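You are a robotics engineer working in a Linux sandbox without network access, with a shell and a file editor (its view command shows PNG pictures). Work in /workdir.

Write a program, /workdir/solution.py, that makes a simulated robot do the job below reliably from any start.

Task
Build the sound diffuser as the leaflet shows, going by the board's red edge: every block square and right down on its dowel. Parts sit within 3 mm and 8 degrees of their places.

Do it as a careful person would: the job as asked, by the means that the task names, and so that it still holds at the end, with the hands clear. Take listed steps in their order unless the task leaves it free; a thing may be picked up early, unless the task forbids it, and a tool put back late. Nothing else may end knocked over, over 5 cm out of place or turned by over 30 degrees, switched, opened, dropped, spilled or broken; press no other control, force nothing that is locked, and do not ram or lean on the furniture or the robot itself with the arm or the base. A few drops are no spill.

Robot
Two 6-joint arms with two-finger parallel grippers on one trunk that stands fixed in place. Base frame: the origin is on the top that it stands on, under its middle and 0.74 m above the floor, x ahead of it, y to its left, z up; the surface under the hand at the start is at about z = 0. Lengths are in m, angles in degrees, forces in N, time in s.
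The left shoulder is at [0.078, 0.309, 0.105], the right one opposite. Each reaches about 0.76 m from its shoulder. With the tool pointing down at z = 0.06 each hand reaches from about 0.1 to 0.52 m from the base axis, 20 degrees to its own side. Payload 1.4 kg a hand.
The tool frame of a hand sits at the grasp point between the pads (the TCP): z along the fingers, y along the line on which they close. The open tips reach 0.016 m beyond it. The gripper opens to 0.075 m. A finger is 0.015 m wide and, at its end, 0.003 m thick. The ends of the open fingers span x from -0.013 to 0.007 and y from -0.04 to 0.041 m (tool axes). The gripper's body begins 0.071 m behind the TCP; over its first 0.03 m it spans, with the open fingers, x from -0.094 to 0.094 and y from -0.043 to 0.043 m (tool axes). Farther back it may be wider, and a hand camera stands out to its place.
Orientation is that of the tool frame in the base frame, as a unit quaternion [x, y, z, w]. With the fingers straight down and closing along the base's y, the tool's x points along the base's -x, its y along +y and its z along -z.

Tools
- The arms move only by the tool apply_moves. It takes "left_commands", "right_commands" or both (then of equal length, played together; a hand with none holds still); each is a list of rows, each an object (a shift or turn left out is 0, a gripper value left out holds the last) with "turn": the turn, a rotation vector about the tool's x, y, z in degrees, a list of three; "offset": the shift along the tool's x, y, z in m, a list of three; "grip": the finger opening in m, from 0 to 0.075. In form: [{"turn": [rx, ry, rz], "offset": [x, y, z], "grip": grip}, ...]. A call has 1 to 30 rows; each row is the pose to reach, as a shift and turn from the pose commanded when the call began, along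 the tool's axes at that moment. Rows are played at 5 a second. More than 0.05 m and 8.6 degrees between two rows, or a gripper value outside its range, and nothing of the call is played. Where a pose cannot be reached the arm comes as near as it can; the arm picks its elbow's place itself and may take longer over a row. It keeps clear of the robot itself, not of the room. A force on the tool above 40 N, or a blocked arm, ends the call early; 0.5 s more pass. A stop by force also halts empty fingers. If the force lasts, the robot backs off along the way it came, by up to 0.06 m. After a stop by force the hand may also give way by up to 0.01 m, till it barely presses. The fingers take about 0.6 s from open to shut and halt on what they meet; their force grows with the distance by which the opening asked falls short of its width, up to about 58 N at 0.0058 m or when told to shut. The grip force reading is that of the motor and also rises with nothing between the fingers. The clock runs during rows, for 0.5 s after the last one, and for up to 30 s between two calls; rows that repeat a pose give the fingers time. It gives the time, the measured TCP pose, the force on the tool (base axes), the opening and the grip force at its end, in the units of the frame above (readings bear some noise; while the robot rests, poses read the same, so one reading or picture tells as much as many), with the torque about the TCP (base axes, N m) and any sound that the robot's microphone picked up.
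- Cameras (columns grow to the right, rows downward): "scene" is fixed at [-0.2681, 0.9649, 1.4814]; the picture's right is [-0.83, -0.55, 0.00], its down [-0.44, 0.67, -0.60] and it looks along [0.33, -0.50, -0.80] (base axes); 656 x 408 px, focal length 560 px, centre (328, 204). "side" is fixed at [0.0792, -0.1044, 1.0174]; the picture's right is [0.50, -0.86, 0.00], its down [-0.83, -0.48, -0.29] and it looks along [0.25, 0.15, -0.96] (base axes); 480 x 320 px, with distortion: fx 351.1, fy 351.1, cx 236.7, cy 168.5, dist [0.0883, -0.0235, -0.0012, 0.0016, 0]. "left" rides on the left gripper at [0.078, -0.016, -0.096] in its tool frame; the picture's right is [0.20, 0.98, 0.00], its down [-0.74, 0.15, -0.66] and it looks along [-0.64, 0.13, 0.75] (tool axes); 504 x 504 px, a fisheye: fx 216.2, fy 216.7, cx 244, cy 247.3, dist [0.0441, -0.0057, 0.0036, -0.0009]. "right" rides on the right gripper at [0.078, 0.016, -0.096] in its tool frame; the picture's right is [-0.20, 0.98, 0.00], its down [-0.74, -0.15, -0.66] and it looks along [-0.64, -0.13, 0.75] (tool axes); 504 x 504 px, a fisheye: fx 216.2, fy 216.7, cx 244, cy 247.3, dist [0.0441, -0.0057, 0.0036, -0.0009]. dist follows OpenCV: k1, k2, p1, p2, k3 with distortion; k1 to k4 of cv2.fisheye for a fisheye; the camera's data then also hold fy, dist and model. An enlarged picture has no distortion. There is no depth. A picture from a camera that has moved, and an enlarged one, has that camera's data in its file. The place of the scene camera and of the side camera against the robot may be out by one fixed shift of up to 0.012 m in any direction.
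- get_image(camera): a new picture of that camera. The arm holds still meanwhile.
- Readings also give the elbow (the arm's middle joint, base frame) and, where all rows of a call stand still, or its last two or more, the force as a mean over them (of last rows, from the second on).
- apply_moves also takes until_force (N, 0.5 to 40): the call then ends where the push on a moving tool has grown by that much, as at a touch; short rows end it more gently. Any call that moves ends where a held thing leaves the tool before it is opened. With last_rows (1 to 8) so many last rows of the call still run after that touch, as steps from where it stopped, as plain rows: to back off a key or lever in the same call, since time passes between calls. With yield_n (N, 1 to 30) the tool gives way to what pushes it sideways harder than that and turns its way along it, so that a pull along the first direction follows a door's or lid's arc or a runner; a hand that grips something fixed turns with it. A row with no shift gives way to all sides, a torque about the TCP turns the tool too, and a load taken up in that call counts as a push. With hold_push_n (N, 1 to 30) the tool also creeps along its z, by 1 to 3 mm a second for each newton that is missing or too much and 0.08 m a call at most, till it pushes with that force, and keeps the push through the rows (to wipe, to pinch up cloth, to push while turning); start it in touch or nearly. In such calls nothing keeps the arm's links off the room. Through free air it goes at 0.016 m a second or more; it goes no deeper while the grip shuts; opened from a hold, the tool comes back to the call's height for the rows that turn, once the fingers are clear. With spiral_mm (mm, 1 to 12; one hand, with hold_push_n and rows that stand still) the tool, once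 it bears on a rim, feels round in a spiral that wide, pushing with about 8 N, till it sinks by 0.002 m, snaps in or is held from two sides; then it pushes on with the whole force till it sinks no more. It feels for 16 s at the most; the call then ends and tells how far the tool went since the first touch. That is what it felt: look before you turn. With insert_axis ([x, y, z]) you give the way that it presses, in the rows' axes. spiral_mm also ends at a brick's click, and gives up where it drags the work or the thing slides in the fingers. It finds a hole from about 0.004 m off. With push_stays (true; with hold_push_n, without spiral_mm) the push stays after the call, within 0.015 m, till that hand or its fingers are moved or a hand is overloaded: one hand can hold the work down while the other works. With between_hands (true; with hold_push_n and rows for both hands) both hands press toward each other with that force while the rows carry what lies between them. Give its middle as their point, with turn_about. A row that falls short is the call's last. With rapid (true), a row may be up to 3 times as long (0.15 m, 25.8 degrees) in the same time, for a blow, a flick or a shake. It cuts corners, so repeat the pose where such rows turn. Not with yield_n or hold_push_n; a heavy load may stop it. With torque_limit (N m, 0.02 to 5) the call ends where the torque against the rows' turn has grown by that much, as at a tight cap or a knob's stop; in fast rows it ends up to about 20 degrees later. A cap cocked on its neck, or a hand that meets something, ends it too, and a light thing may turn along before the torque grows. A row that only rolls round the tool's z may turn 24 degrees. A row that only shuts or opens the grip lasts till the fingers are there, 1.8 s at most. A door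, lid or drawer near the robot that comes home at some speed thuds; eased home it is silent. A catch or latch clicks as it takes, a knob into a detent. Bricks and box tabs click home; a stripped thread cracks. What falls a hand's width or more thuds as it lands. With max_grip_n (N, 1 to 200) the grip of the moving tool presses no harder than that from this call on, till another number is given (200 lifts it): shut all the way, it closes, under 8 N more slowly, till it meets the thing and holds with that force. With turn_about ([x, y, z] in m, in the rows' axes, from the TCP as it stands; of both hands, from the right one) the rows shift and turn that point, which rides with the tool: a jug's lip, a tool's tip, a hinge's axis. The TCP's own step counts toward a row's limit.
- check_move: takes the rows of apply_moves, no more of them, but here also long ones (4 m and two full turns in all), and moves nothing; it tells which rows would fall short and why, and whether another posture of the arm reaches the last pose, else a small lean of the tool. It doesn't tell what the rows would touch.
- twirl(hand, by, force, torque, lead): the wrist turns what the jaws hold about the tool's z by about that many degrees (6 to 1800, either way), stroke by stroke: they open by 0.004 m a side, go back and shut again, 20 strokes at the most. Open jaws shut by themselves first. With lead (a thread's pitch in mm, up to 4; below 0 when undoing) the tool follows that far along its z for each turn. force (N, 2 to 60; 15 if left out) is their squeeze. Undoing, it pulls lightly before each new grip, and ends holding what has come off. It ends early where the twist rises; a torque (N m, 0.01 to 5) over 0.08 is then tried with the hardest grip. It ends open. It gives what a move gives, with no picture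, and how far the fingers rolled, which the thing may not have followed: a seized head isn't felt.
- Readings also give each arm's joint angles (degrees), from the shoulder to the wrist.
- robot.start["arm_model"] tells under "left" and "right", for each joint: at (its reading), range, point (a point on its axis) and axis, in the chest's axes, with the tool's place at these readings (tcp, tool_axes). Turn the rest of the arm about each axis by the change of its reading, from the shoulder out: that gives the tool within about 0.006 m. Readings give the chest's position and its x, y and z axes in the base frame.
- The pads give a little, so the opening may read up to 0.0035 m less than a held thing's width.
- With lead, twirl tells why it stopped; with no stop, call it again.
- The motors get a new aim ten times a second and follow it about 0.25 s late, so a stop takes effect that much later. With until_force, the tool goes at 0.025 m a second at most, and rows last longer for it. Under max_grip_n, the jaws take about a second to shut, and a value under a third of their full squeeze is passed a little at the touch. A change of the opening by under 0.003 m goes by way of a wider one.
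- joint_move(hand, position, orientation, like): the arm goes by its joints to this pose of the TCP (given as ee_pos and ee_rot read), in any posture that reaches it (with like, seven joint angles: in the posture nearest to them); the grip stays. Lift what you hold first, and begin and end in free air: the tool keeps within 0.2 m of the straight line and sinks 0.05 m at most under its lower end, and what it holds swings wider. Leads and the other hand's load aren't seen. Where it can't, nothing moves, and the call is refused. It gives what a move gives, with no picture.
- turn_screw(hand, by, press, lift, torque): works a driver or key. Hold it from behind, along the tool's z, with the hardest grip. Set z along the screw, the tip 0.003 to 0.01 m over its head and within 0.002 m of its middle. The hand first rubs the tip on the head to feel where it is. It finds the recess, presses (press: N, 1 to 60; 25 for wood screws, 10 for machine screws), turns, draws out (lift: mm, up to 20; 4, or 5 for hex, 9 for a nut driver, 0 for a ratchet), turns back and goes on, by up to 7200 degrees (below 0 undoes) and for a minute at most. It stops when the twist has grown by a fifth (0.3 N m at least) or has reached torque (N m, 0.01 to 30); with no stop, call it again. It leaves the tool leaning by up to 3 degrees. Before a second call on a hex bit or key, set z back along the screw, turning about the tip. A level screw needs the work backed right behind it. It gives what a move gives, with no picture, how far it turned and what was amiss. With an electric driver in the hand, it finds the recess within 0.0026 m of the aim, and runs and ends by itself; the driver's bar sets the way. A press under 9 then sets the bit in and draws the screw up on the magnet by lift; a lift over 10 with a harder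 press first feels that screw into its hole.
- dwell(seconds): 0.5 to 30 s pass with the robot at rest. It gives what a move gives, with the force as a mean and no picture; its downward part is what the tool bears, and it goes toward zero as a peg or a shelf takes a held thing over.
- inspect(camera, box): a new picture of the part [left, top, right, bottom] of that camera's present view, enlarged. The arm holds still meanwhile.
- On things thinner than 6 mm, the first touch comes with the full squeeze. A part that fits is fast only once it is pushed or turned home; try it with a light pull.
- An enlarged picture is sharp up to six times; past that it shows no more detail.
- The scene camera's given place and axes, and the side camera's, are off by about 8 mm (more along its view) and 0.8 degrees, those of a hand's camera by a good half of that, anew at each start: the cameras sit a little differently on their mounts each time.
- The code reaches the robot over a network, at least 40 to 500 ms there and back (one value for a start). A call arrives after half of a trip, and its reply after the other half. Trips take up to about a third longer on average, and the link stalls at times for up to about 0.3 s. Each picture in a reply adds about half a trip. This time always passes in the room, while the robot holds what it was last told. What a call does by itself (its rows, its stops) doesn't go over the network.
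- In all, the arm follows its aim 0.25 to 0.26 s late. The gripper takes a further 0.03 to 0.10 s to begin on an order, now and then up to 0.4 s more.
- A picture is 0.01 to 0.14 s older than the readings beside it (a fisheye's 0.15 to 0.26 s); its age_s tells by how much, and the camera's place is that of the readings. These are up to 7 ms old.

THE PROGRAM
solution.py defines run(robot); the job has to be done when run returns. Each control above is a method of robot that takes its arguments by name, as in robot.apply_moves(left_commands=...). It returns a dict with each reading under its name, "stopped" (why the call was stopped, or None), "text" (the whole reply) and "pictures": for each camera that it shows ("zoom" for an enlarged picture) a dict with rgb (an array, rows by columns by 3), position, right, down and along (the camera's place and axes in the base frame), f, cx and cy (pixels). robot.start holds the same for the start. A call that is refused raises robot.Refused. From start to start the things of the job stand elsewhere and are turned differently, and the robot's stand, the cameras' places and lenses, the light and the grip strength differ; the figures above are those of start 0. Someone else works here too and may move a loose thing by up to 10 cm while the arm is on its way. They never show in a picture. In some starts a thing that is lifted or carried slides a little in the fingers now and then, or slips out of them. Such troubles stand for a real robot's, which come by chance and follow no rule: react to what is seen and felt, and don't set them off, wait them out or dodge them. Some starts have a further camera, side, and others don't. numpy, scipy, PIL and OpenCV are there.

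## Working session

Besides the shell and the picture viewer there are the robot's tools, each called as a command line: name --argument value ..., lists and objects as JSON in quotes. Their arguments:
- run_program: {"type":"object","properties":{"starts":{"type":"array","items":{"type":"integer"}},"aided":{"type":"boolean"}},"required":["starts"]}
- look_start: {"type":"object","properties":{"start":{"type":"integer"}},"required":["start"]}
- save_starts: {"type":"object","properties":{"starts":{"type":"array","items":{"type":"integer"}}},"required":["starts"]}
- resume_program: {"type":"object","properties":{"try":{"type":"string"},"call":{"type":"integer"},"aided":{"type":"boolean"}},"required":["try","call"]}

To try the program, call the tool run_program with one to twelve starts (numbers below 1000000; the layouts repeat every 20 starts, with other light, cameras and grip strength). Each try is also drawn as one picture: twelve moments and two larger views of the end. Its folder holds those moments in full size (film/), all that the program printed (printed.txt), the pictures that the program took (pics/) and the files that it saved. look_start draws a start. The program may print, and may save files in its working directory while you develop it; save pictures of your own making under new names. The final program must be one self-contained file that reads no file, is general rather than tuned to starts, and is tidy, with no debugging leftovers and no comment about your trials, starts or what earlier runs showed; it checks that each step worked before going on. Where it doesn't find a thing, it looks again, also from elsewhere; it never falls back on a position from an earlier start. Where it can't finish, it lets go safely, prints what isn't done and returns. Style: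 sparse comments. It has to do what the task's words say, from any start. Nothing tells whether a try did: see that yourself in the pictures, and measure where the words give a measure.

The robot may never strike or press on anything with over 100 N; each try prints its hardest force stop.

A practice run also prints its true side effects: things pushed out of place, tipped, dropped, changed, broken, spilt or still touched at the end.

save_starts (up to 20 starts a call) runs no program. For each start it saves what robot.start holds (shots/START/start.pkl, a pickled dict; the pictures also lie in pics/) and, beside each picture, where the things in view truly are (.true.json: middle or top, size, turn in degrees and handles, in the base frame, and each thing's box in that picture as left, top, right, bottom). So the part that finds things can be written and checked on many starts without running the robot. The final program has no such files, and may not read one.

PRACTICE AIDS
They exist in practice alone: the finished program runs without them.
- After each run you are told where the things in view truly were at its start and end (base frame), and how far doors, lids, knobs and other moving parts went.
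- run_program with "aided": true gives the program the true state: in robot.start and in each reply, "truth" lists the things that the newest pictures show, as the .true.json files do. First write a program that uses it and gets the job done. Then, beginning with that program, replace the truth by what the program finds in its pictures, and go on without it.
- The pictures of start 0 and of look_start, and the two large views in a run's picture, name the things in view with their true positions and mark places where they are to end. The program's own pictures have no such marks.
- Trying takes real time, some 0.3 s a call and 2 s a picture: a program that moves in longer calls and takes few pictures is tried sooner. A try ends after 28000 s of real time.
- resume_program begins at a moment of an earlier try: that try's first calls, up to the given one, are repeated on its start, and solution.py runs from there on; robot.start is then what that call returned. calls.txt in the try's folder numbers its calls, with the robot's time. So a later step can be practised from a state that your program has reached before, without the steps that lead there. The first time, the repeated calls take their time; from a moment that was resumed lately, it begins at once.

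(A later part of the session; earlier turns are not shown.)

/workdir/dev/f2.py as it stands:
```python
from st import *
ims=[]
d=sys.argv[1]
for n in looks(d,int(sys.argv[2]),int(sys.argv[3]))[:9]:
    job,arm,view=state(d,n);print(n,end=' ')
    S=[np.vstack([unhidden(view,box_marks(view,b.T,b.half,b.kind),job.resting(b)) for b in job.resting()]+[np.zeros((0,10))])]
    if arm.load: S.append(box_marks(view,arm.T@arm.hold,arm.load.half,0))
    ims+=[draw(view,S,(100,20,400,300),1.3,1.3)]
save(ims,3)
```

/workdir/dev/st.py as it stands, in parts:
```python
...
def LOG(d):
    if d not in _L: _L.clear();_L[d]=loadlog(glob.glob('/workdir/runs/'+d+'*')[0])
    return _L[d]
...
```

run_program --starts '[60,61,62,66,67]' --aided true

```text
start 60: the program ran to its end; ended at 428 s after 234 calls; force stops 1, the hardest at 55 N; side effects: df block9 is still touched; picture: runs/019_start60/film.png
truly, at the start (base frame, m): diffuser board middle [0.317, 0.164, 0.018], turned -93.0 degrees; short diffuser block middle [0.299, 0.539, 0.019], turned 174.0 degrees; short diffuser block middle [0.292, -0.077, 0.019], turned -92.0 degrees; short diffuser block middle [0.284, 0.445, 0.019], turned -94.0 degrees; short diffuser block middle [0.294, -0.153, 0.019], turned -93.0 degrees; short diffuser block middle [0.288, 0.372, 0.019], turned -87.0 degrees; medium diffuser block middle [0.292, -0.226, 0.032], turned -91.0 degrees; medium diffuser block middle [0.357, 0.517, 0.032], turned -90.0 degrees; medium diffuser block middle [0.358, -0.084, 0.032], turned -166.0 degrees; medium diffuser block middle [0.36, 0.444, 0.032], turned -92.0 degrees; long diffuser block middle [0.368, -0.154, 0.044], turned -95.0 degrees; long diffuser block middle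 [0.357, 0.371, 0.044], turned -90.0 degrees; long diffuser block middle [0.378, -0.248, 0.044], turned 80.0 degrees; long diffuser block middle [0.431, 0.517, 0.044], turned -93.0 degrees; tall diffuser block middle [0.44, -0.081, 0.057], turned -88.0 degrees; tall diffuser block middle [0.431, 0.446, 0.057], turned -88.0 degrees
truly, at the end (base frame, m): diffuser board middle [0.317, 0.164, 0.018], turned -93.0 degrees; short diffuser block middle [0.305, 0.537, 0.019], turned 168.0 degrees; short diffuser block middle [0.279, 0.105, 0.036], turned -3.0 degrees; short diffuser block middle [0.174, -0.218, 0.025], turned -63.0 degrees; short diffuser block middle [0.326, 0.226, 0.036], turned -93.0 degrees; short diffuser block middle [0.287, 0.269, 0.036], turned -93.0 degrees; medium diffuser block middle [0.291, -0.225, 0.032], turned -91.0 degrees; medium diffuser block middle [0.358, 0.516, 0.032], turned -91.0 degrees; medium diffuser block middle [0.358, -0.084, 0.032], turned -167.0 degrees; medium diffuser block middle [0.337, 0.464, 0.032], turned -95.0 degrees; long diffuser block middle [0.367, -0.153, 0.044], turned -95.0 degrees; long diffuser block middle [0.402, 0.37, 0.045], turned -86.0 degrees; long diffuser block middle [0.377, -0.247, 0.044], turned 80.0 degrees; long diffuser block middle [0.479, 0.514, 0.028], turned -80.0 degrees; tall diffuser block middle [0.44, -0.081, 0.057], turned -89.0 degrees; tall diffuser block middle [0.485, 0.444, 0.027], turned -94.0 degrees
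  TROUBLE Trouble('a block is not where it was') call 48
  TROUBLE Trouble('a block beside it has been moved') call 153
HOOK drop short row 6 call 166
  TROUBLE Trouble('a block is not where it was') call 184
  TROUBLE Trouble('the arm was stopped') call 225
  TROUBLE Trouble('the robot refused (row 9 steps farther than a row can; nothing moved)') call 226
  TROUBLE Trouble('the robot refused (row 9 steps farther than a row can; nothing moved)') call 227
  TROUBLE Trouble('the robot refused (row 9 steps farther than a row can; nothing moved)') call 228
  TROUBLE Trouble('the robot refused (row 9 steps farther than a row can; nothing moved)') call 229
  TROUBLE Trouble('the robot refused (row 9 steps farther than a row can; nothing moved)') call 230
  TROUBLE Trouble('the robot refused (row 9 steps farther than a row can; nothing moved)') call 231
Not done: the robot refused (row 9 steps farther than a row can; nothing moved). Dowels without their block (column, row from the 
The hand is not clear yet: the robot refused (row 9 steps farther than a row can; nothing moved).
The hand is not clear yet: the robot refused (row 9 steps farther than a row can; nothing moved).
The hand is not clear yet: the robot refused (row 9 steps farther than a row can; nothing moved).
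placed 3
calls 234 sim 426.6 real 731 cpu 110 MB 488

start 61: the program ran to its end; ended at 533 s after 293 calls; force stops 0; side effects: none; picture: runs/019_start61/film.png
truly, at the start (base frame, m): diffuser board middle [0.291, 0.2, 0.018], turned -80.0 degrees; short diffuser block middle [0.237, 0.567, 0.019], turned -90.0 degrees; short diffuser block middle [0.219, -0.029, 0.019], turned -92.0 degrees; short diffuser block middle [0.234, 0.495, 0.019], turned -94.0 degrees; short diffuser block middle [0.221, -0.105, 0.019], turned -93.0 degrees; short diffuser block middle [0.238, 0.422, 0.019], turned -87.0 degrees; medium diffuser block middle [0.219, -0.178, 0.032], turned -91.0 degrees; medium diffuser block middle [0.307, 0.567, 0.032], turned -90.0 degrees; medium diffuser block middle [0.296, -0.031, 0.032], turned -94.0 degrees; medium diffuser block middle [0.31, 0.494, 0.032], turned -92.0 degrees; long diffuser block middle [0.295, -0.106, 0.044], turned -95.0 degrees; long diffuser block middle [0.307, 0.421, 0.044], turned -90.0 degrees; long diffuser block middle [0.291, -0.177, 0.044], turned -92.0 degrees; long diffuser block middle [0.381, 0.567, 0.044], turned -93.0 degrees; tall diffuser block middle [0.367, -0.033, 0.057], turned -88.0 degrees; tall diffuser block middle [0.381, 0.496, 0.057], turned -88.0 degrees
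truly, at the end (base frame, m): diffuser board middle [0.291, 0.2, 0.018], turned -80.0 degrees; short diffuser block middle [0.3, 0.181, 0.036], turned -170.0 degrees; short diffuser block middle [0.238, 0.295, 0.036], turned 10.0 degrees; short diffuser block middle [0.333, 0.228, 0.036], turned -170.0 degrees; short diffuser block middle [0.267, 0.133, 0.036], turned 11.0 degrees; short diffuser block middle [0.286, 0.262, 0.036], turned -80.0 degrees; medium diffuser block middle [0.315, 0.101, 0.049], turned 10.0 degrees; medium diffuser block middle [0.307, 0.567, 0.032], turned -90.0 degrees; medium diffuser block middle [0.143, 0.519, 0.019], turned 174.0 degrees; medium diffuser block middle [0.31, 0.494, 0.032], turned -92.0 degrees; long diffuser block middle [0.229, -0.039, 0.044], turned -33.0 degrees; long diffuser block middle [0.307, 0.421, 0.044], turned -90.0 degrees; long diffuser block middle [0.291, -0.177, 0.044], turned -92.0 degrees; long diffuser block middle [0.381, 0.567, 0.044], turned -93.0 degrees; tall diffuser block middle [0.367, -0.033, 0.057], turned -88.0 degrees; tall diffuser block middle [0.381, 0.496, 0.057], turned -88.0 degrees
HOOK drop short row 2 call 68
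HOOK drop short row 6 call 90
HOOK drop short row 1 call 128
HOOK drop short row 1 call 144
HOOK board [0.001 0.006 0.   ] 0 225
HOOK drop medium row 6 call 225
  TROUBLE Trouble('there is no clear way') call 272
  TROUBLE Trouble('a block is not where it was') call 285
  TROUBLE Trouble('the robot refused (row 7 steps farther than a row can; nothing moved)') call 286
  TROUBLE Trouble('the robot refused (row 7 steps farther than a row can; nothing moved)') call 287
  TROUBLE Trouble('the robot refused (row 7 steps farther than a row can; nothing moved)') call 288
  TROUBLE Trouble('the robot refused (row 7 steps farther than a row can; nothing moved)') call 289
  TROUBLE Trouble('the robot refused (row 7 steps farther than a row can; nothing moved)') call 290
Not done: the robot refused (row 7 steps farther than a row can; nothing moved). Dowels without their block (column, row from the 
The hand is not clear yet: the robot refused (row 7 steps farther than a row can; nothing moved).
The hand is not clear yet: the robot refused (row 7 steps farther than a row can; nothing moved).
placed 6
calls 293 sim 530.8 real 775 cpu 77 MB 490

start 62: the program ran to its end; ended at 692 s after 443 calls; force stops 0; side effects: none; picture: runs/019_start62/film.png
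truly, at the start (base frame, m): diffuser board middle [0.265, 0.16, 0.018], turned -83.0 degrees; short diffuser block middle [0.237, 0.567, 0.019], turned -90.0 degrees; short diffuser block middle [0.235, -0.075, 0.019], turned -90.0 degrees; short diffuser block middle [0.234, 0.495, 0.019], turned -94.0 degrees; short diffuser block middle [0.239, -0.151, 0.019], turned -91.0 degrees; short diffuser block middle [0.238, 0.422, 0.019], turned -87.0 degrees; medium diffuser block middle [0.239, -0.224, 0.032], turned -89.0 degrees; medium diffuser block middle [0.307, 0.567, 0.032], turned -90.0 degrees; medium diffuser block middle [0.311, -0.074, 0.032], turned -93.0 degrees; medium diffuser block middle [0.31, 0.494, 0.032], turned -92.0 degrees; long diffuser block middle [0.313, -0.149, 0.044], turned -93.0 degrees; long diffuser block middle [0.307, 0.421, 0.044], turned -90.0 degrees; long diffuser block middle [0.311, -0.221, 0.044], turned -90.0 degrees; long diffuser block middle [0.381, 0.567, 0.044], turned -93.0 degrees; tall diffuser block middle [0.383, -0.075, 0.057], turned -87.0 degrees; tall diffuser block middle [0.381, 0.496, 0.057], turned -88.0 degrees
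truly, at the end (base frame, m): diffuser board middle [0.265, 0.16, 0.018], turned -83.0 degrees; short diffuser block middle [0.218, 0.258, 0.036], turned 97.0 degrees; short diffuser block middle [0.263, 0.222, 0.036], turned 6.0 degrees; short diffuser block middle [0.273, 0.14, 0.036], turned -173.0 degrees; short diffuser block middle [0.237, 0.095, 0.036], turned 7.0 degrees; short diffuser block middle [0.309, 0.186, 0.036], turned -83.0 degrees; medium diffuser block middle [0.282, 0.059, 0.049], turned 6.0 degrees; medium diffuser block middle [0.318, 0.104, 0.049], turned -173.0 degrees; medium diffuser block middle [0.299, 0.267, 0.049], turned -84.0 degrees; medium diffuser block middle [0.228, 0.176, 0.049], turned -83.0 degrees; long diffuser block middle [0.314, 0.145, 0.061], turned 6.0 degrees; long diffuser block middle [0.268, 0.181, 0.061], turned -84.0 degrees; long diffuser block middle [0.242, 0.054, 0.061], turned -83.0 degrees; long diffuser block middle [0.223, 0.217, 0.061], turned -84.0 degrees; tall diffuser block middle [0.259, 0.262, 0.074], turned -84.0 degrees; tall diffuser block middle [0.278, 0.099, 0.074], turned -173.0 degrees
HOOK drop short row 4 call 52
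HOOK board [0.031 0.024 0.   ] 1 88
HOOK drop short row 1 call 88
HOOK drop medium row 1 call 176
HOOK drop medium row 3 call 192
HOOK drop tall row 3 call 345
placed 18
calls 443 sim 692.1 real 1047 cpu 68 MB 496

start 66: the program ran to its end; ended at 934 s after 494 calls; force stops 0; side effects: none; picture: runs/019_start66/film.png
truly, at the start (base frame, m): diffuser board middle [0.308, 0.157, 0.018], turned -100.0 degrees; short diffuser block middle [0.287, 0.517, 0.019], turned -90.0 degrees; short diffuser block middle [0.284, -0.071, 0.019], turned -91.0 degrees; short diffuser block middle [0.284, 0.445, 0.019], turned -94.0 degrees; short diffuser block middle [0.287, -0.147, 0.019], turned -92.0 degrees; short diffuser block middle [0.288, 0.372, 0.019], turned -87.0 degrees; medium diffuser block middle [0.284, -0.232, 0.032], turned -123.0 degrees; medium diffuser block middle [0.357, 0.517, 0.032], turned -90.0 degrees; medium diffuser block middle [0.361, -0.071, 0.032], turned -93.0 degrees; medium diffuser block middle [0.36, 0.444, 0.032], turned -92.0 degrees; long diffuser block middle [0.36, -0.147, 0.044], turned -94.0 degrees; long diffuser block middle [0.357, 0.371, 0.044], turned -90.0 degrees; long diffuser block middle [0.358, -0.218, 0.044], turned -91.0 degrees; long diffuser block middle [0.431, 0.517, 0.044], turned -93.0 degrees; tall diffuser block middle [0.432, -0.073, 0.057], turned -88.0 degrees; tall diffuser block middle [0.431, 0.446, 0.057], turned -88.0 degrees
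truly, at the end (base frame, m): diffuser board middle [0.308, 0.157, 0.018], turned -100.0 degrees; short diffuser block middle [0.311, 0.136, 0.036], turned -100.0 degrees; short diffuser block middle [0.291, 0.264, 0.036], turned -10.0 degrees; short diffuser block middle [0.358, 0.169, 0.036], turned -100.0 degrees; short diffuser block middle [0.263, 0.102, 0.036], turned -10.0 degrees; short diffuser block middle [0.325, 0.217, 0.036], turned -100.0 degrees; medium diffuser block middle [0.297, 0.055, 0.049], turned -100.0 degrees; medium diffuser block middle [0.344, 0.089, 0.049], turned -99.0 degrees; medium diffuser block middle [0.372, 0.251, 0.049], turned -100.0 degrees; medium diffuser block middle [0.278, 0.183, 0.049], turned -100.0 degrees; long diffuser block middle [0.257, 0.062, 0.061], turned -10.0 degrees; long diffuser block middle [0.318, 0.177, 0.061], turned -99.0 degrees; long diffuser block middle [0.351, 0.129, 0.061], turned -9.0 degrees; long diffuser block middle [0.284, 0.224, 0.061], turned -99.0 degrees; tall diffuser block middle [0.332, 0.257, 0.074], turned -10.0 degrees; tall diffuser block middle [0.304, 0.096, 0.074], turned -100.0 degrees
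HOOK drop short row 5 call 124
  TROUBLE Trouble('a block is not where it was') call 154
HOOK drop medium row 3 call 169
HOOK board [0.032 0.009 0.   ] 5 220
HOOK drop long row 4 call 255
HOOK drop tall row 5 call 339
HOOK board [-0.006 -0.014  0.   ] -4 397
HOOK drop tall row 6 call 397
placed 18
calls 494 sim 934.3 real 1311 cpu 92 MB 516

start 67: the program ran to its end; ended at 953 s after 536 calls; force stops 0; side effects: none; picture: runs/019_start67/film.png
truly, at the start (base frame, m): diffuser board middle [0.283, 0.202, 0.018], turned -96.0 degrees; short diffuser block middle [0.237, 0.567, 0.019], turned -90.0 degrees; short diffuser block middle [0.245, -0.046, 0.019], turned -91.0 degrees; short diffuser block middle [0.234, 0.495, 0.019], turned -94.0 degrees; short diffuser block middle [0.247, -0.122, 0.019], turned -93.0 degrees; short diffuser block middle [0.238, 0.422, 0.019], turned -87.0 degrees; medium diffuser block middle [0.259, -0.201, 0.032], turned 110.0 degrees; medium diffuser block middle [0.305, 0.585, 0.032], turned 176.0 degrees; medium diffuser block middle [0.321, -0.047, 0.032], turned -94.0 degrees; medium diffuser block middle [0.31, 0.494, 0.032], turned -92.0 degrees; long diffuser block middle [0.321, -0.122, 0.044], turned -94.0 degrees; long diffuser block middle [0.327, 0.413, 0.044], turned -172.0 degrees; long diffuser block middle [0.323, -0.208, 0.044], turned -130.0 degrees; long diffuser block middle [0.381, 0.567, 0.044], turned -93.0 degrees; tall diffuser block middle [0.393, -0.049, 0.057], turned -88.0 degrees; tall diffuser block middle [0.381, 0.496, 0.057], turned -88.0 degrees
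truly, at the end (base frame, m): diffuser board middle [0.28, 0.203, 0.018], turned -96.0 degrees; short diffuser block middle [0.256, 0.308, 0.036], turned 174.0 degrees; short diffuser block middle [0.293, 0.263, 0.036], turned -6.0 degrees; short diffuser block middle [0.284, 0.181, 0.036], turned 174.0 degrees; short diffuser block middle [0.239, 0.145, 0.036], turned 174.0 degrees; short diffuser block middle [0.329, 0.218, 0.036], turned -96.0 degrees; medium diffuser block middle [0.276, 0.1, 0.049], turned 174.0 degrees; medium diffuser block middle [0.321, 0.137, 0.049], turned 84.0 degrees; medium diffuser block middle [0.338, 0.299, 0.049], turned -97.0 degrees; medium diffuser block middle [0.247, 0.227, 0.049], turned -95.0 degrees; long diffuser block middle [0.288, 0.223, 0.061], turned -97.0 degrees; long diffuser block middle [0.235, 0.104, 0.061], turned 174.0 degrees; long diffuser block middle [0.325, 0.177, 0.061], turned -96.0 degrees; long diffuser block middle [0.252, 0.267, 0.061], turned -95.0 degrees; tall diffuser block middle [0.243, 0.186, 0.074], turned -6.0 degrees; tall diffuser block middle [0.297, 0.304, 0.074], turned -96.0 degrees
HOOK board [ 0.005 -0.038  0.   ] -5 60
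HOOK drop short row 5 call 60
HOOK drop short row 3 call 159
HOOK drop medium row 4 call 226
HOOK board [-0.012  0.037  0.   ] 3 300
HOOK drop tall row 6 call 379
HOOK drop tall row 1 call 423
HOOK board [ 0.01  -0.006  0.   ] 5 522
placed 18
calls 536 sim 953.3 real 1380 cpu 85 MB 523
```

```bash
cd /workdir/runs; grep -v "^    board\|^    load\|^    hover\|^    rim\|^    betw\|^    dowel\|^    home\|^    touch\|^    placed\|STOP.*as much" 019_start60/dbg.txt | cut -c1-170 | head -90; cat ../dev/tr.py
```

```text
  fingers right 0.97 [-7.9 -1.2  3.4]
  fingers left 0.98 [ 2.7 -0.6 -5.4]
  plan ['OWKGOW', 'WKGKWO', 'KGOWKG']
  calibration rllllllllrrrrrr 2.4
  calibration rrllllllllrrrrrr 2.4
  stock 18 [] 3
right short [ 0.289 -0.159  0.018] -4 20 (4, 0) 86 20 merit 0.94 friction 1.5 call 46
    block 0.45 0.68/58 [ 0.9 -0.6 -0.1]
  TROUBLE Trouble('a block is not where it was') call 48
  stock 18 [] 5
    hole 1 -0.01 0.74 0.28
    hole 1 -0.02 0.74 0.28
    hole 1 -0.02 0.74 0.28
    doubt -1.5
left short [ 0.29  -0.159  0.017] -4 38 (1, 1) -4 38 merit 0.75 friction 1.7 call 55
    block 0.58 0.98/75 [-3.2 -0.5  2.1]
    hole 1 -0.02 0.49 0.14
    doubt -1.43
    gripped 0.0373 [-1.2 -0.2  0.5  0.2 -0.2 -0.6]
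right short [ 0.288 -0.082  0.02 ] -2 20 (4, 0) 87 20 merit 0.92 friction 1.7 call 71
    block 0.58 1.00/63 [ 1.   0.1 -1.6]
    gripped 0.0373 [-1.1  0.1 -0.2 -0.1 -0.2  0.1]
left short [0.288 0.366 0.02 ] 2 20 (0, 0) -4 20 merit 0.98 friction 1.4 call 134
    block 0.46 0.91/68 [-0.   0.6 -1.3]
    gripped 0.0373 [ 0.2 -0.1  0.4  0.2  0.1  0.1]
left short [0.287 0.44  0.018] -4 20 (2, 2) -4 20 merit 0.94 friction 1.4 call 151
    block 0.55 0.98/64 [-1.  -0.7  0.8]
    block 0.12 0.22/57 [10.7  9.2  2.7]
  absent medium [0.364 0.438 0.031]
  TROUBLE Trouble('a block beside it has been moved') call 153
  stock 18 [] 0
    hole 1 -0.02 0.77 0.23
    hole 1 -0.1 0.73 0.25
    hole 1 -0.02 0.68 0.27
    doubt -1.61
left short [0.286 0.44  0.019] -4 20 (2, 2) -4 20 merit 0.56 friction 1.3 call 160
    block 0.51 0.98/64 [-0.2  1.3  0.1]
    gripped 0.0373 [ 0.3  0.   1.3  0.2  0.3 -0. ]
HOOK drop short row 6 call 166
    STOP left hook: left the tool
  TROUBLE Trouble('the arm was stopped on its way') call 168
  stock 18 [] 0
    hole 1 0.75 0.99 0.21
    hole 1 1.18 0.81 0.25
    hole 1 0.54 0.63 0.33
    doubt 1.73
left short [0.263 0.394 0.019] -5 20 [ 0.15  -0.1    0.017] -77 20 merit 0.48 friction 1.2 call 182
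    block 0.43 0.74/59 [-4.6  2.7  3.3]
  TROUBLE Trouble('a block is not where it was') call 184
  stock 18 [] 0
    hole 1 1.48 0.85 0.24
    hole 1 0.86 0.76 0.27
    hole 1 1.12 0.85 0.24
    doubt 2.61
left short [0.264 0.395 0.018] 86 20 [ 0.15  -0.1    0.017] -77 20 merit 0.48 friction 1.3 call 191
    block 0.58 0.95/68 [-1.9 -0.2  1. ]
    hole -1 1.15 0.69 0.15
    doubt -2.98
    gripped 0.0396 [-0.5 -0.3 -0.5  0.3 -0.  -0.5]
    down [-0.4 -1.  -2.7] [-0.8 -0.8  5.9]
left short [ 0.15  -0.101  0.015] -77 48 [ 0.15  -0.1    0.021] 23 -42 merit 0.58 friction 1.7 call 203
    block 0.74 1.00/70 [-1.  -1.3 -0.5]
    doubt -1.79
    gripped 0.0373 [-0.5 -0.1  1.1 -0.1 -0.1 -0.2]
    down [ 0.2  0.2 -0.9] [ 1.5 -1.6  6.6]
right short [ 0.15  -0.1    0.021] 23 48 [ 0.17  -0.22   0.017] -64 -42 merit 0.54 friction 1.1 call 215
    block 0.60 0.94/67 [ 9.   0.5 -2.2]
    hole 1 0.0 0.91 0.15
    doubt -1.98
    gripped 0.0373 [ 0.5 -0.1 -0.1 -0.1  0.  -0. ]
    STOP right stopped in row 9 (right hand): the force on the tool passed its limit at 55 N (the readings are from after the stop); the commanded pose is now the measure
  TROUBLE Trouble('the arm was stopped') call 225
  TROUBLE Trouble('the robot refused (row 9 steps farther than a row can; nothing moved)') call 226
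  TROUBLE Trouble('the robot refused (row 9 steps farther than a row can; nothing moved)') call 227
  TROUBLE Trouble('the robot refused (row 9 steps farther than a row can; nothing moved)') call 228
  TROUBLE Trouble('the robot refused (row 9 steps farther than a row can; nothing moved)') call 229
  TROUBLE Trouble('the robot refused (row 9 steps farther than a row can; nothing moved)') call 230
  TROUBLE Trouble('the robot refused (row 9 steps farther than a row can; nothing moved)') call 231
Not done: the robot refused (row 9 steps farther than a row can; nothing moved). Dowels without their block (column, row from the red edge): [(0, 1), (0, 2), (1, 0), (1, 
The hand is not clear yet: the robot refused (row 9 steps farther than a row can; nothing moved).
The hand is not clear yet: the robot refused (row 9 steps farther than a row can; nothing moved).
The hand is not clear yet: the robot refused (row 9 steps farther than a row can; nothing moved).
from st import *
d=sys.argv[1];lo,hi=map(int,sys.argv[2:4]);prev=None
for n,(k,a,r) in enumerate(LOG(d)):
    tr=r.get('truth')
    if lo<=n<=hi:
        h='right' if 'right_commands' in a or a.get('camera')=='right' else 'left'
        if h+'_ee_pos' in r: print(n,h[0],len(a.get(h+'_commands',[])),r['t'],(np.array(r[h+'_ee_pos'])*1e3).round(),r[h+'_gripper_width'],r[h+'_finger_force'],r[h+'_force'],(r['stopped'] or '')[:70],[l for l in r['text'].split('\n') if 'thud' in l or 'heard' in l] or '')
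        else: print(n,k,[(t['name'][:5],t['centre'],t['yaw']) for t in tr or [] if prev is not None and not any(norm(np.subtract(t['centre'],p))<.0015 for p in prev)])
    if tr: prev=(prev or [])+[t['centre'] for t in tr]
```

View /workdir/runs/019_start60/film.png

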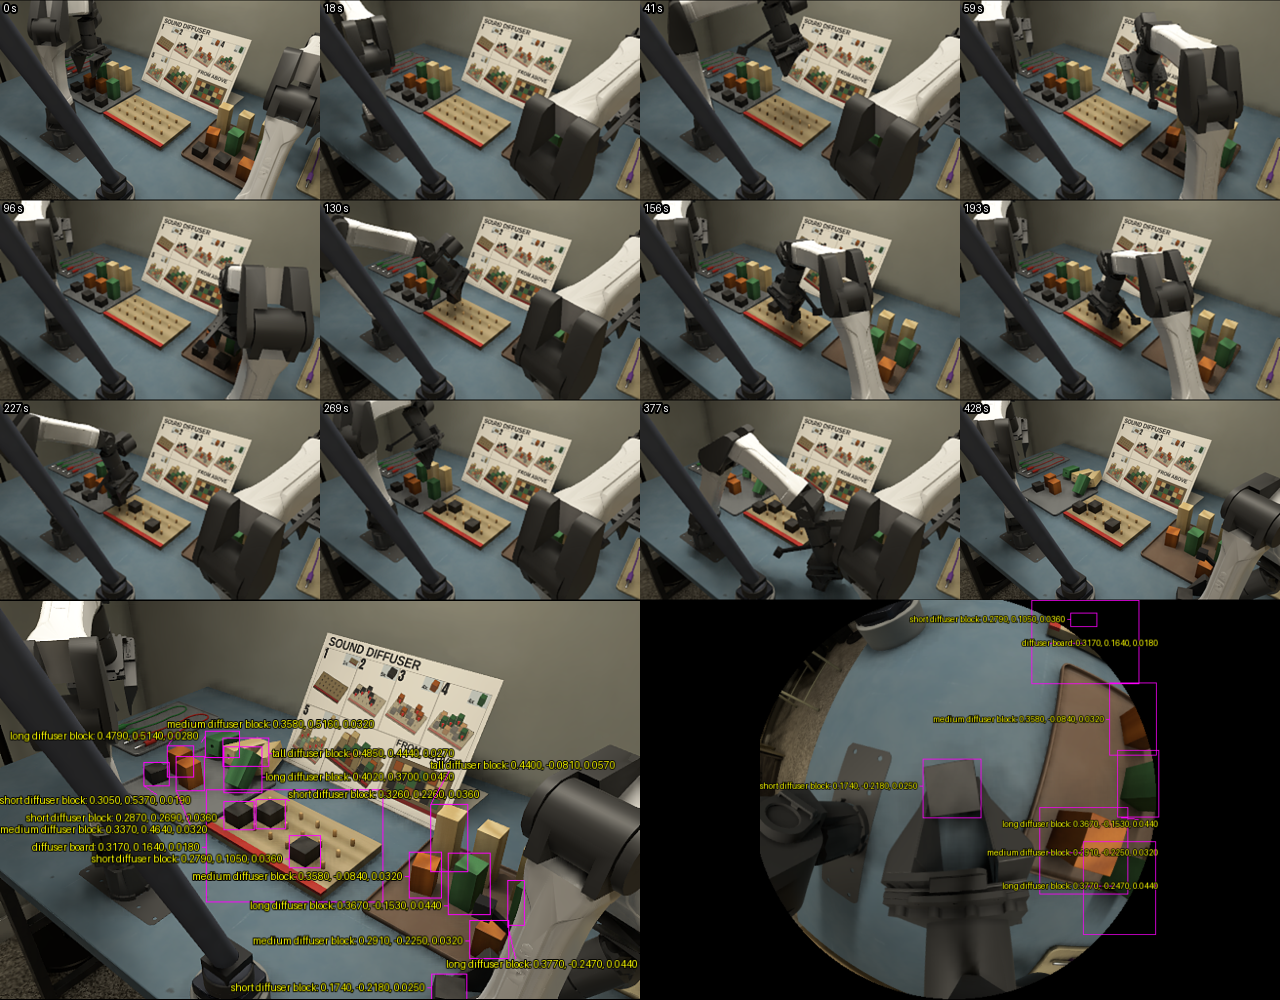

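```bash
cd /workdir/dev; python3 tr.py 019_start60 160 226 | cut -c1-260; sed -n '/call 71$/,/placed/p' ../runs/019_start60/dbg.txt | cut -c1-110 | grep -v STOP | head -70
```

```text
160 get_image []
161 l 14 252.4 [281. 447.  80.] 0.0564 0.0 [2.1, 1.2, 0.4]  
162 get_image []
163 l 1 253.5 [281. 449.  64.] 0.0564 0.1 [0.5, 0.3, 1.3]  
164 l 6 255.3 [281. 448.  24.] 0.0564 0.1 [0.3, -0.6, 2.2]  
165 l 1 256.3 [281. 448.  24.] 0.0373 57.6 [-0.1, 0.3, 0.8]  
166 l 2 257.3 [282. 448.  43.] 0.0373 57.5 [-0.4, 0.2, -2.3]  
167 l 10 260.2 [361. 286. 146.] 0.0462 0.0 [-2.0, 0.9, -1.2]  
168 l 1 261.7 [362. 286. 146.] 0.0 40.8 [-1.0, 0.0, 0.2]  
169 l 1 262.7 [362. 286. 146.] 0.0495 0.1 [-4.1, 0.1, -3.1]  
170 l 3 263.9 [362. 287. 175.] 0.0495 0.0 [-4.0, 0.1, -2.9]  
171 l 8 266.1 [262. 198. 190.] 0.0495 0.0 [-0.1, 0.1, 0.4]  
172 get_image []
173 l 8 268.6 [317. 341. 188.] 0.0495 0.0 [-1.8, -1.3, -1.6]  
174 get_image []
175 l 10 271.4 [292. 290. 190.] 0.0495 0.0 [1.2, -0.3, 1.0]  
176 get_image []
177 l 10 274.2 [314. 238. 192.] 0.0495 0.0 [-0.8, -0.4, 0.2]  
178 get_image []
179 l 17 279.9 [281. 220. 190.] 0.0495 0.0 [-1.3, -0.5, -1.5]  
180 get_image []
181 l 10 282.7 [254. 170. 192.] 0.0495 0.0 [1.4, -1.2, 0.4]  
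182 get_image []
183 l 12 315.8 [259. 402.  72.] 0.0554 0.1 [1.0, 0.0, 0.8]  
184 get_image []
185 l 8 318.3 [259. 402. 159.] 0.0554 0.1 [-1.3, -0.9, -2.7]  
186 l 6 320.1 [246. 408. 189.] 0.0554 0.0 [-0.2, -2.8, -1.7]  
187 get_image []
188 l 10 322.9 [200. 373. 191.] 0.0554 0.0 [0.6, 0.4, 1.3]  
189 get_image []
190 l 10 325.7 [257. 385. 192.] 0.0554 0.1 [-0.9, 0.9, -1.3]  
191 get_image []
192 l 7 357.9 [260. 400.  72.] 0.0554 0.0 [0.3, -1.2, 0.7]  
193 get_image []
194 l 1 359.0 [259. 400.  56.] 0.0554 0.0 [0.0, -0.3, 2.2]  
195 l 5 360.6 [260. 399.  26.] 0.0554 0.0 [0.0, -0.3, 1.4]  
196 l 1 366.1 [259. 400.  27.] 0.0396 57.3 [1.2, 1.2, 5.6]  
197 l 2 367.2 [260. 400.  45.] 0.0396 57.7 [1.8, 0.3, -4.9]  
198 l 30 373.9 [ 159. -100.   60.] 0.0375 58.3 [0.4, 0.2, 1.9]  
199 l 2 374.9 [159. -99.  52.] 0.0375 57.9 [-0.1, -0.7, 1.3]  
200 get_image []
201 l 8 377.3 [ 159. -101.   25.] 0.0375 58.2 [-0.8, -0.8, 5.9]  
202 l 1 378.3 [ 159. -100.   23.] 0.0564 0.1 [-1.5, 3.8, 1.0]  
203 l 4 379.7 [160. -99.  66.] 0.0566 0.0 [-1.1, 4.0, -1.8]  
204 l 8 383.6 [157. -87.  73.] 0.0566 0.1 [-1.9, -0.1, 1.5]  
205 get_image []
206 l 1 384.6 [156. -89.  56.] 0.0566 0.0 [0.9, 0.7, 0.8]  
207 l 5 386.2 [155. -90.  25.] 0.0566 0.0 [0.7, 1.0, 1.6]  
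208 l 1 387.2 [156. -91.  25.] 0.0373 57.9 [-0.2, 0.8, 1.8]  
209 l 2 388.2 [155. -90.  43.] 0.0373 57.8 [0.4, 0.1, -2.0]  
210 l 30 395.1 [166. -90. 146.] 0.0373 58.3 [0.6, -0.1, 1.3]  
211 l 5 396.7 [161. -96.  57.] 0.0373 58.4 [-0.3, 1.6, 0.5]  
212 get_image []
213 l 7 398.9 [160. -96.  34.] 0.0373 58.0 [1.5, -1.6, 6.6]  
214 l 1 399.8 [161. -97.  31.] 0.0561 0.0 [-2.4, 2.5, 0.9]  
215 l 4 401.2 [162. -96.  66.] 0.0561 0.0 [0.1, 0.2, -1.9]  
216 l 26 408.9 [184. 459. 233.] 0.0561 0.1 [1.4, 0.7, 0.9]  
217 r 15 412.5 [141. -89.  80.] 0.0564 0.0 [-1.0, 1.7, 0.5]  
218 get_image []
219 r 2 413.8 [150. -88.  62.] 0.0564 0.1 [-0.8, 0.7, 0.7]  
220 r 5 415.4 [150. -88.  32.] 0.0564 0.1 [-1.0, 0.0, 1.8]  
221 r 1 416.4 [150. -88.  32.] 0.0373 58.2 [-0.6, -1.0, 1.0]  
222 r 2 417.4 [150. -88.  51.] 0.0373 58.0 [0.5, 0.3, -2.3]  
223 r 26 423.3 [ 178. -227.   38.] 0.0373 58.0 [-0.8, -0.2, 0.7]  
224 get_image []
225 r 9 426.6 [ 176. -225.   25.] 0.0373 57.8 [1.3, -1.3, 4.2] stopped in row 9 (right hand): the force on the tool passed its limit  
226 apply_moves []
right short [ 0.288 -0.082  0.02 ] -2 20 (4, 0) 87 20 merit 0.92 friction 1.7 call 71
    block 0.58 1.00/63 [ 1.   0.1 -1.6]
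    gripped 0.0373 [-1.1  0.1 -0.2 -0.1 -0.2  0.1]
    board 0.98/142 [ 0.7  0.6 -0.1  0.2 -0.2 -0.3]
    load 0.92/51 [-3.4 -0.8  1.7 -0.1 -0.4  0. ]
    load again 1.00/51 0.09 [-5.5 -0.4  3.4 -0.1  1.5  0.1]
    hover    [ 2.4 -0.8 43.7] [-0.1  1.6  0.1] [0.8 1.5 0.7]
    rim      [ 0.8  0.4 18.6] [0.  0.1 0.2] [1.7 1.5 0. ]
    between  [-0.1 -0.3 17.1] [0.1 0.1 0.2] [2.4 3.  0.4]
    board 0.99/139 [-0.7 -0.6  1.  -0.2  0.2  0.1]
    load 0.92/50 [-0.6  0.1  0.3 -0.1 -0.   0. ]
    dowel    [ 0.3 -0.1 17.6] [-0.1  0.2  0.2] [2.4 4.1 1. ]
    home     [-0.3 -1.1 16.4] [-0.1 -0.3  0.2] [-2.8 -4.3 -0.6]
    board 0.99/136 [0.3 0.5 0.9 0.1 0.  0. ]
    load 1.00/50 [ 0.  -0.1  0.   0.  -0.1  0. ]
    hover    [ 0.8  6.  38.2] [-0.1 -0.  -0.2] [-0.5 -0.7 -0.8]
    rim      [-0.9 -0.7 20.3] [ 0.1  0.  -0.2] [0.7 1.5 1.3]
    between  [-0.   0.7 19.4] [ 0.1 -0.1 -0.2] [2.5 2.9 0.7]
    board 0.98/141 [ 0.8  0.8 -0.5 -0.1 -0.1 -0.1]
    load 0.97/51 [-0.3  0.1  0.1 -0.  -0.   0. ]
    dowel    [ 0.1  0.2 18. ] [-0.  -0.  -0.1] [-0.7  1.3  0.3]
    home     [-0.5 -0.5 16.4] [-0.1 -0.1 -0.1] [-2.7 -5.1  0.3]
    dowel    [-0.1 -1.5 17.3] [-0.  -0.1  0.2] [2.2 3.7 0.3]
    home     [-0.7 -2.5 16.4] [-0.2 -0.5  0.1] [-2.4 -2.3 -0.3]
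    dowel    [ 1.2  2.4 17.1] [-0.1 -0.3  0. ] [-0.1 -0.1  1.6]
    home     [ 0.   1.9 16.7] [-0.3 -0.5 -0. ] [-1.4 -4.1 -0.3]
    board 0.99/137 [-0.4  0.4  0.9  0.1  0.  -0. ]
    load 1.00/50 [ 0.3 -0.  -0.1  0.   0.  -0. ]
    hover    [ 1.7  6.4 37.3] [ 0.1  0.2 -0.1] [ 0.   0.  -2.1]
    rim      [-0.8 -0.8 19.2] [ 0.2  0.1 -0.1] [1.6 2.  1.1]
    between  [ 0.7  0.1 20.1] [ 0.2 -0.1 -0.1] [-3.  -2.6 -1.1]
    board 0.98/141 [ 0.6  0.9 -0.4 -0.1 -0.  -0.1]
    load 0.98/50 [-0.3  0.   0.1 -0.   0.   0. ]
    dowel    [ 0.4  0.2 18.6] [0.  0.1 0.3] [-2.8 -1.9 -0.7]
    home     [-1.1 -0.7 16.1] [ 0.1 -0.1  0.4] [-3.9 -7.1 -0.3]
    dowel    [ 0.8 -1.6 17. ] [ 0.1  0.  -0.1] [1.1 4.2 0.5]
    home     [-0.4 -2.4 15.8] [-0.1 -0.5 -0.2] [-3.5 -3.4 -1.1]
    dowel    [ 0.6  1.6 16.6] [ 0.2  0.8 -0.1] [-2.8 -6.5 -1.1]
    home     [ 0.3  1.2 15.5] [-0.1 -0.2 -0.2] [-2.4 -4.7  0.7]
    dowel    [-1.1  0.4 16.5] [0.1 0.2 0.2] [-3.8 -4.5 -1.3]
    home     [-2.2 -0.6 15.6] [-0.  -0.1  0.1] [-3.  -4.8  1. ]
    dowel    [ 2.4  0.3 16.6] [ 0.1  0.1 -0. ] [2.5 3.2 0.2]
    home     [ 0.9 -0.4 15.3] [-0.1 -0.3 -0. ] [-2.6 -5.7  0.5]
    board 1.00/137 [-1.3 -2.7  1.1 -0.   0.   0.3]
    load 0.94/51 [ 1.2 -0.2 -0.3  0.  -0.  -0.1]
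    hover    [ 4.2  5.7 37.2] [-0.1  0.3 -0.3] [ 0.3  0.4 -0.9]
    rim      [-0.2 -0.5 18.4] [ 0.1  0.3 -0.2] [3.3 4.8 0.7]
    between  [-0.2  0.2 18.8] [ 0.2 -0.1  0.1] [ 1.2  3.3 -0.6]
    board 0.98/138 [ 0.5  0.7 -0.   0.   0.  -0.1]
    load 0.93/51 [-0.1  0.   0.1 -0.  -0.  -0. ]
    dowel    [-0.4  0.3 18. ] [ 0.2 -0.1  0.2] [ 2.   2.1 -0.1]
    home     [-0.5  0.5 13.3] [ 0.1 -0.3  0.2] [-2.  -3.8 -0.1]
    dowel    [ 0.  -2.  15.1] [-0.1 -0.  -0.3] [-1.7 -3.3 -1.6]
    home     [-0.7 -3.2  0.8] [ 0.   0.1 -0.2] [2.1 2.9 8.4]
    board 0.93/161 [ 0.1  0.3 -0.2  0.  -0.  -0.1]
    placed 1.00/68 [ 1.   0.1 -0.7  0.  -0.3 -0. ]
```

```bash
cd /workdir/dev; cat > g8.py <<'E'
from st import *
L=LOG('019_start60')
for n in (192,194,195,196,197,198,223,225):
    k,a,r=L[n];h='left' if n<217 else 'right'
    print(n,r['t'],r[h+'_joint angles'],a[h+'_commands'][-1] if n==196 else '')
    if n in(196,225): print(r['text'][:900])
for n in (193,200):
    print(n,[(t['name'][:5],t['centre'],t.get('tilt')) for t in L[n][2]['truth']])
E
python3 g8.py; python3 f2.py 019_start60 182 225
```

```text
192 357.9 [-20.5, -12.8, 0.0, 127.2, 57.5, 110.9, 61.1] 
194 359.0 [-20.3, -11.9, 0.0, 130.2, 54.3, 111.4, 62.3] 
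195 360.6 [-19.9, -9.3, 0.0, 135.3, 46.6, 111.7, 62.3] 
196 366.1 [-20.0, -10.0, 0.0, 135.8, 46.4, 111.8, 62.6] {'offset': [0.0, 0.0, 0.0], 'turn': [0.0, 0.0, 0.0], 'grip': 0.0}
t: 366.1
left_ee_pos: [0.2589, 0.3997, 0.027]
left_ee_rot: [-0.656, 0.727, 0.151, 0.131]
left_force: [1.2, 1.2, 5.6]
left_mean force: [1.02, 0.5, 5.08]
left_torque: [-0.17, 0.01, 0.17]
left_gripper_width: 0.0396
left_finger_force: 57.3
left_joint angles: [-20.0, -10.0, 0.0, 135.8, 46.4, 111.8, 62.6]
left_elbow: [0.0359, 0.2911, 0.365]
right_ee_pos: [0.2724, -0.3525, 0.2284]
right_ee_rot: [0.151, 0.954, -0.022, 0.259]
right_force: [-0.6, -0.7, -0.4]
right_mean force: [-0.02, 0.11, 0.12]
right_torque: [-0.02, -0.01, -0.03]
right_gripper_width: 0.0504
right_finger_force: 0.1
right_joint angles: [-14.9, -24.5, 0.0, 101.7, 72.7, 89.4, 3.2]
right_elbow: [-0.0269, -0.2771, 0.345]
left joints allow a turn about the tool's z of: [200.0, -50.0]
chest position: [-0.0001, -0.0001, 0.1051]
chest axes: [[1.0, 0.0, 0.0], [0.0, 1.0, 0.0001], [0.0, -0.0001, 1.0]]
197 367.2 [-20.1, -11.5, 0.0, 132.6, 50.9, 111.7, 63.1] 
198 373.9 [77.1, 23.0, 0.0, 91.7, 45.1, 91.6, -2.4] 
223 423.3 [-17.5, 4.7, 0.0, 141.9, 64.8, 61.5, 40.6] 
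225 426.6 [-17.9, 8.2, 0.0, 143.7, 60.9, 60.4, 40.0] 
t: 426.6
left_ee_pos: [0.1841, 0.4591, 0.2327]
left_ee_rot: [-0.397, 0.885, 0.127, 0.206]
left_force: [0.8, 0.7, 0.1]
left_torque: [-0.01, -0.01, -0.02]
left_gripper_width: 0.0561
left_finger_force: 0.0
left_joint angles: [-49.0, -25.3, 0.0, 100.3, 77.1, 93.3, -1.4]
left_elbow: [-0.0008, 0.23, 0.344]
right_ee_pos: [0.1755, -0.2252, 0.0247]
right_ee_rot: [0.512, 0.776, 0.188, -0.315]
right_force: [1.3, -1.3, 4.2]
right_torque: [-0.43, -0.37, -0.14]
right_gripper_width: 0.0373
right_finger_force: 57.8
right_joint angles: [-17.9, 8.2, 0.0, 143.7, 60.9, 60.4, 40.0]
right_elbow: [0.1151, -0.318, 0.366]
right joints allow a turn about the tool's z of: [50.0, -50.0]
chest position: [-0.0001, -0.0001, 0.1051]
chest axes: [[1.0, 0.0, 0.0], [0.0, 1.0, -0.0001], [0.0, 0.0001, 1.0]]
stops so far: 1, the hardest at 55 N
stopped in row 9 (right hand): the force on the tool passed its limit at 55 N (th
193 [('diffu', [0.317, 0.164, 0.018], 0), ('short', [0.299, 0.539, 0.019], 0), ('short', [0.279, 0.105, 0.036], 0), ('short', [0.262, 0.4, 0.019], 180), ('short', [0.326, 0.226, 0.036], 0), ('short', [0.287, 0.269, 0.036], 0), ('mediu', [0.292, -0.226, 0.032], 0), ('mediu', [0.357, 0.517, 0.032], 0), ('mediu', [0.358, -0.084, 0.032], 0), ('mediu', [0.338, 0.465, 0.032], 0), ('long ', [0.368, -0.154, 0.044], 0), ('long ', [0.359, 0.37, 0.044], 0), ('long ', [0.378, -0.248, 0.044], 0), ('long ', [0.431, 0.517, 0.044], 0), ('tall ', [0.44, -0.081, 0.057], 0), ('tall ', [0.431, 0.446, 0.057], 0)]
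200 [('diffu', [0.317, 0.164, 0.018], 0), ('short', [0.305, 0.537, 0.019], 0), ('short', [0.279, 0.105, 0.036], 0), ('short', [0.154, -0.095, 0.042], 178), ('short', [0.326, 0.226, 0.036], 0), ('short', [0.287, 0.269, 0.036], 0), ('mediu', [0.292, -0.226, 0.032], 0), ('mediu', [0.358, 0.516, 0.032], 0), ('mediu', [0.358, -0.084, 0.032], 0), ('mediu', [0.337, 0.464, 0.032], 0), ('long ', [0.368, -0.154, 0.044], 0), ('long ', [0.402, 0.37, 0.045], 44), ('long ', [0.378, -0.248, 0.044], 0), ('long ', [0.479, 0.514, 0.028], 103), ('tall ', [0.44, -0.081, 0.057], 0), ('tall ', [0.485, 0.444, 0.027], 99)]
182 184 187 189 191 193 200 205 212 
```

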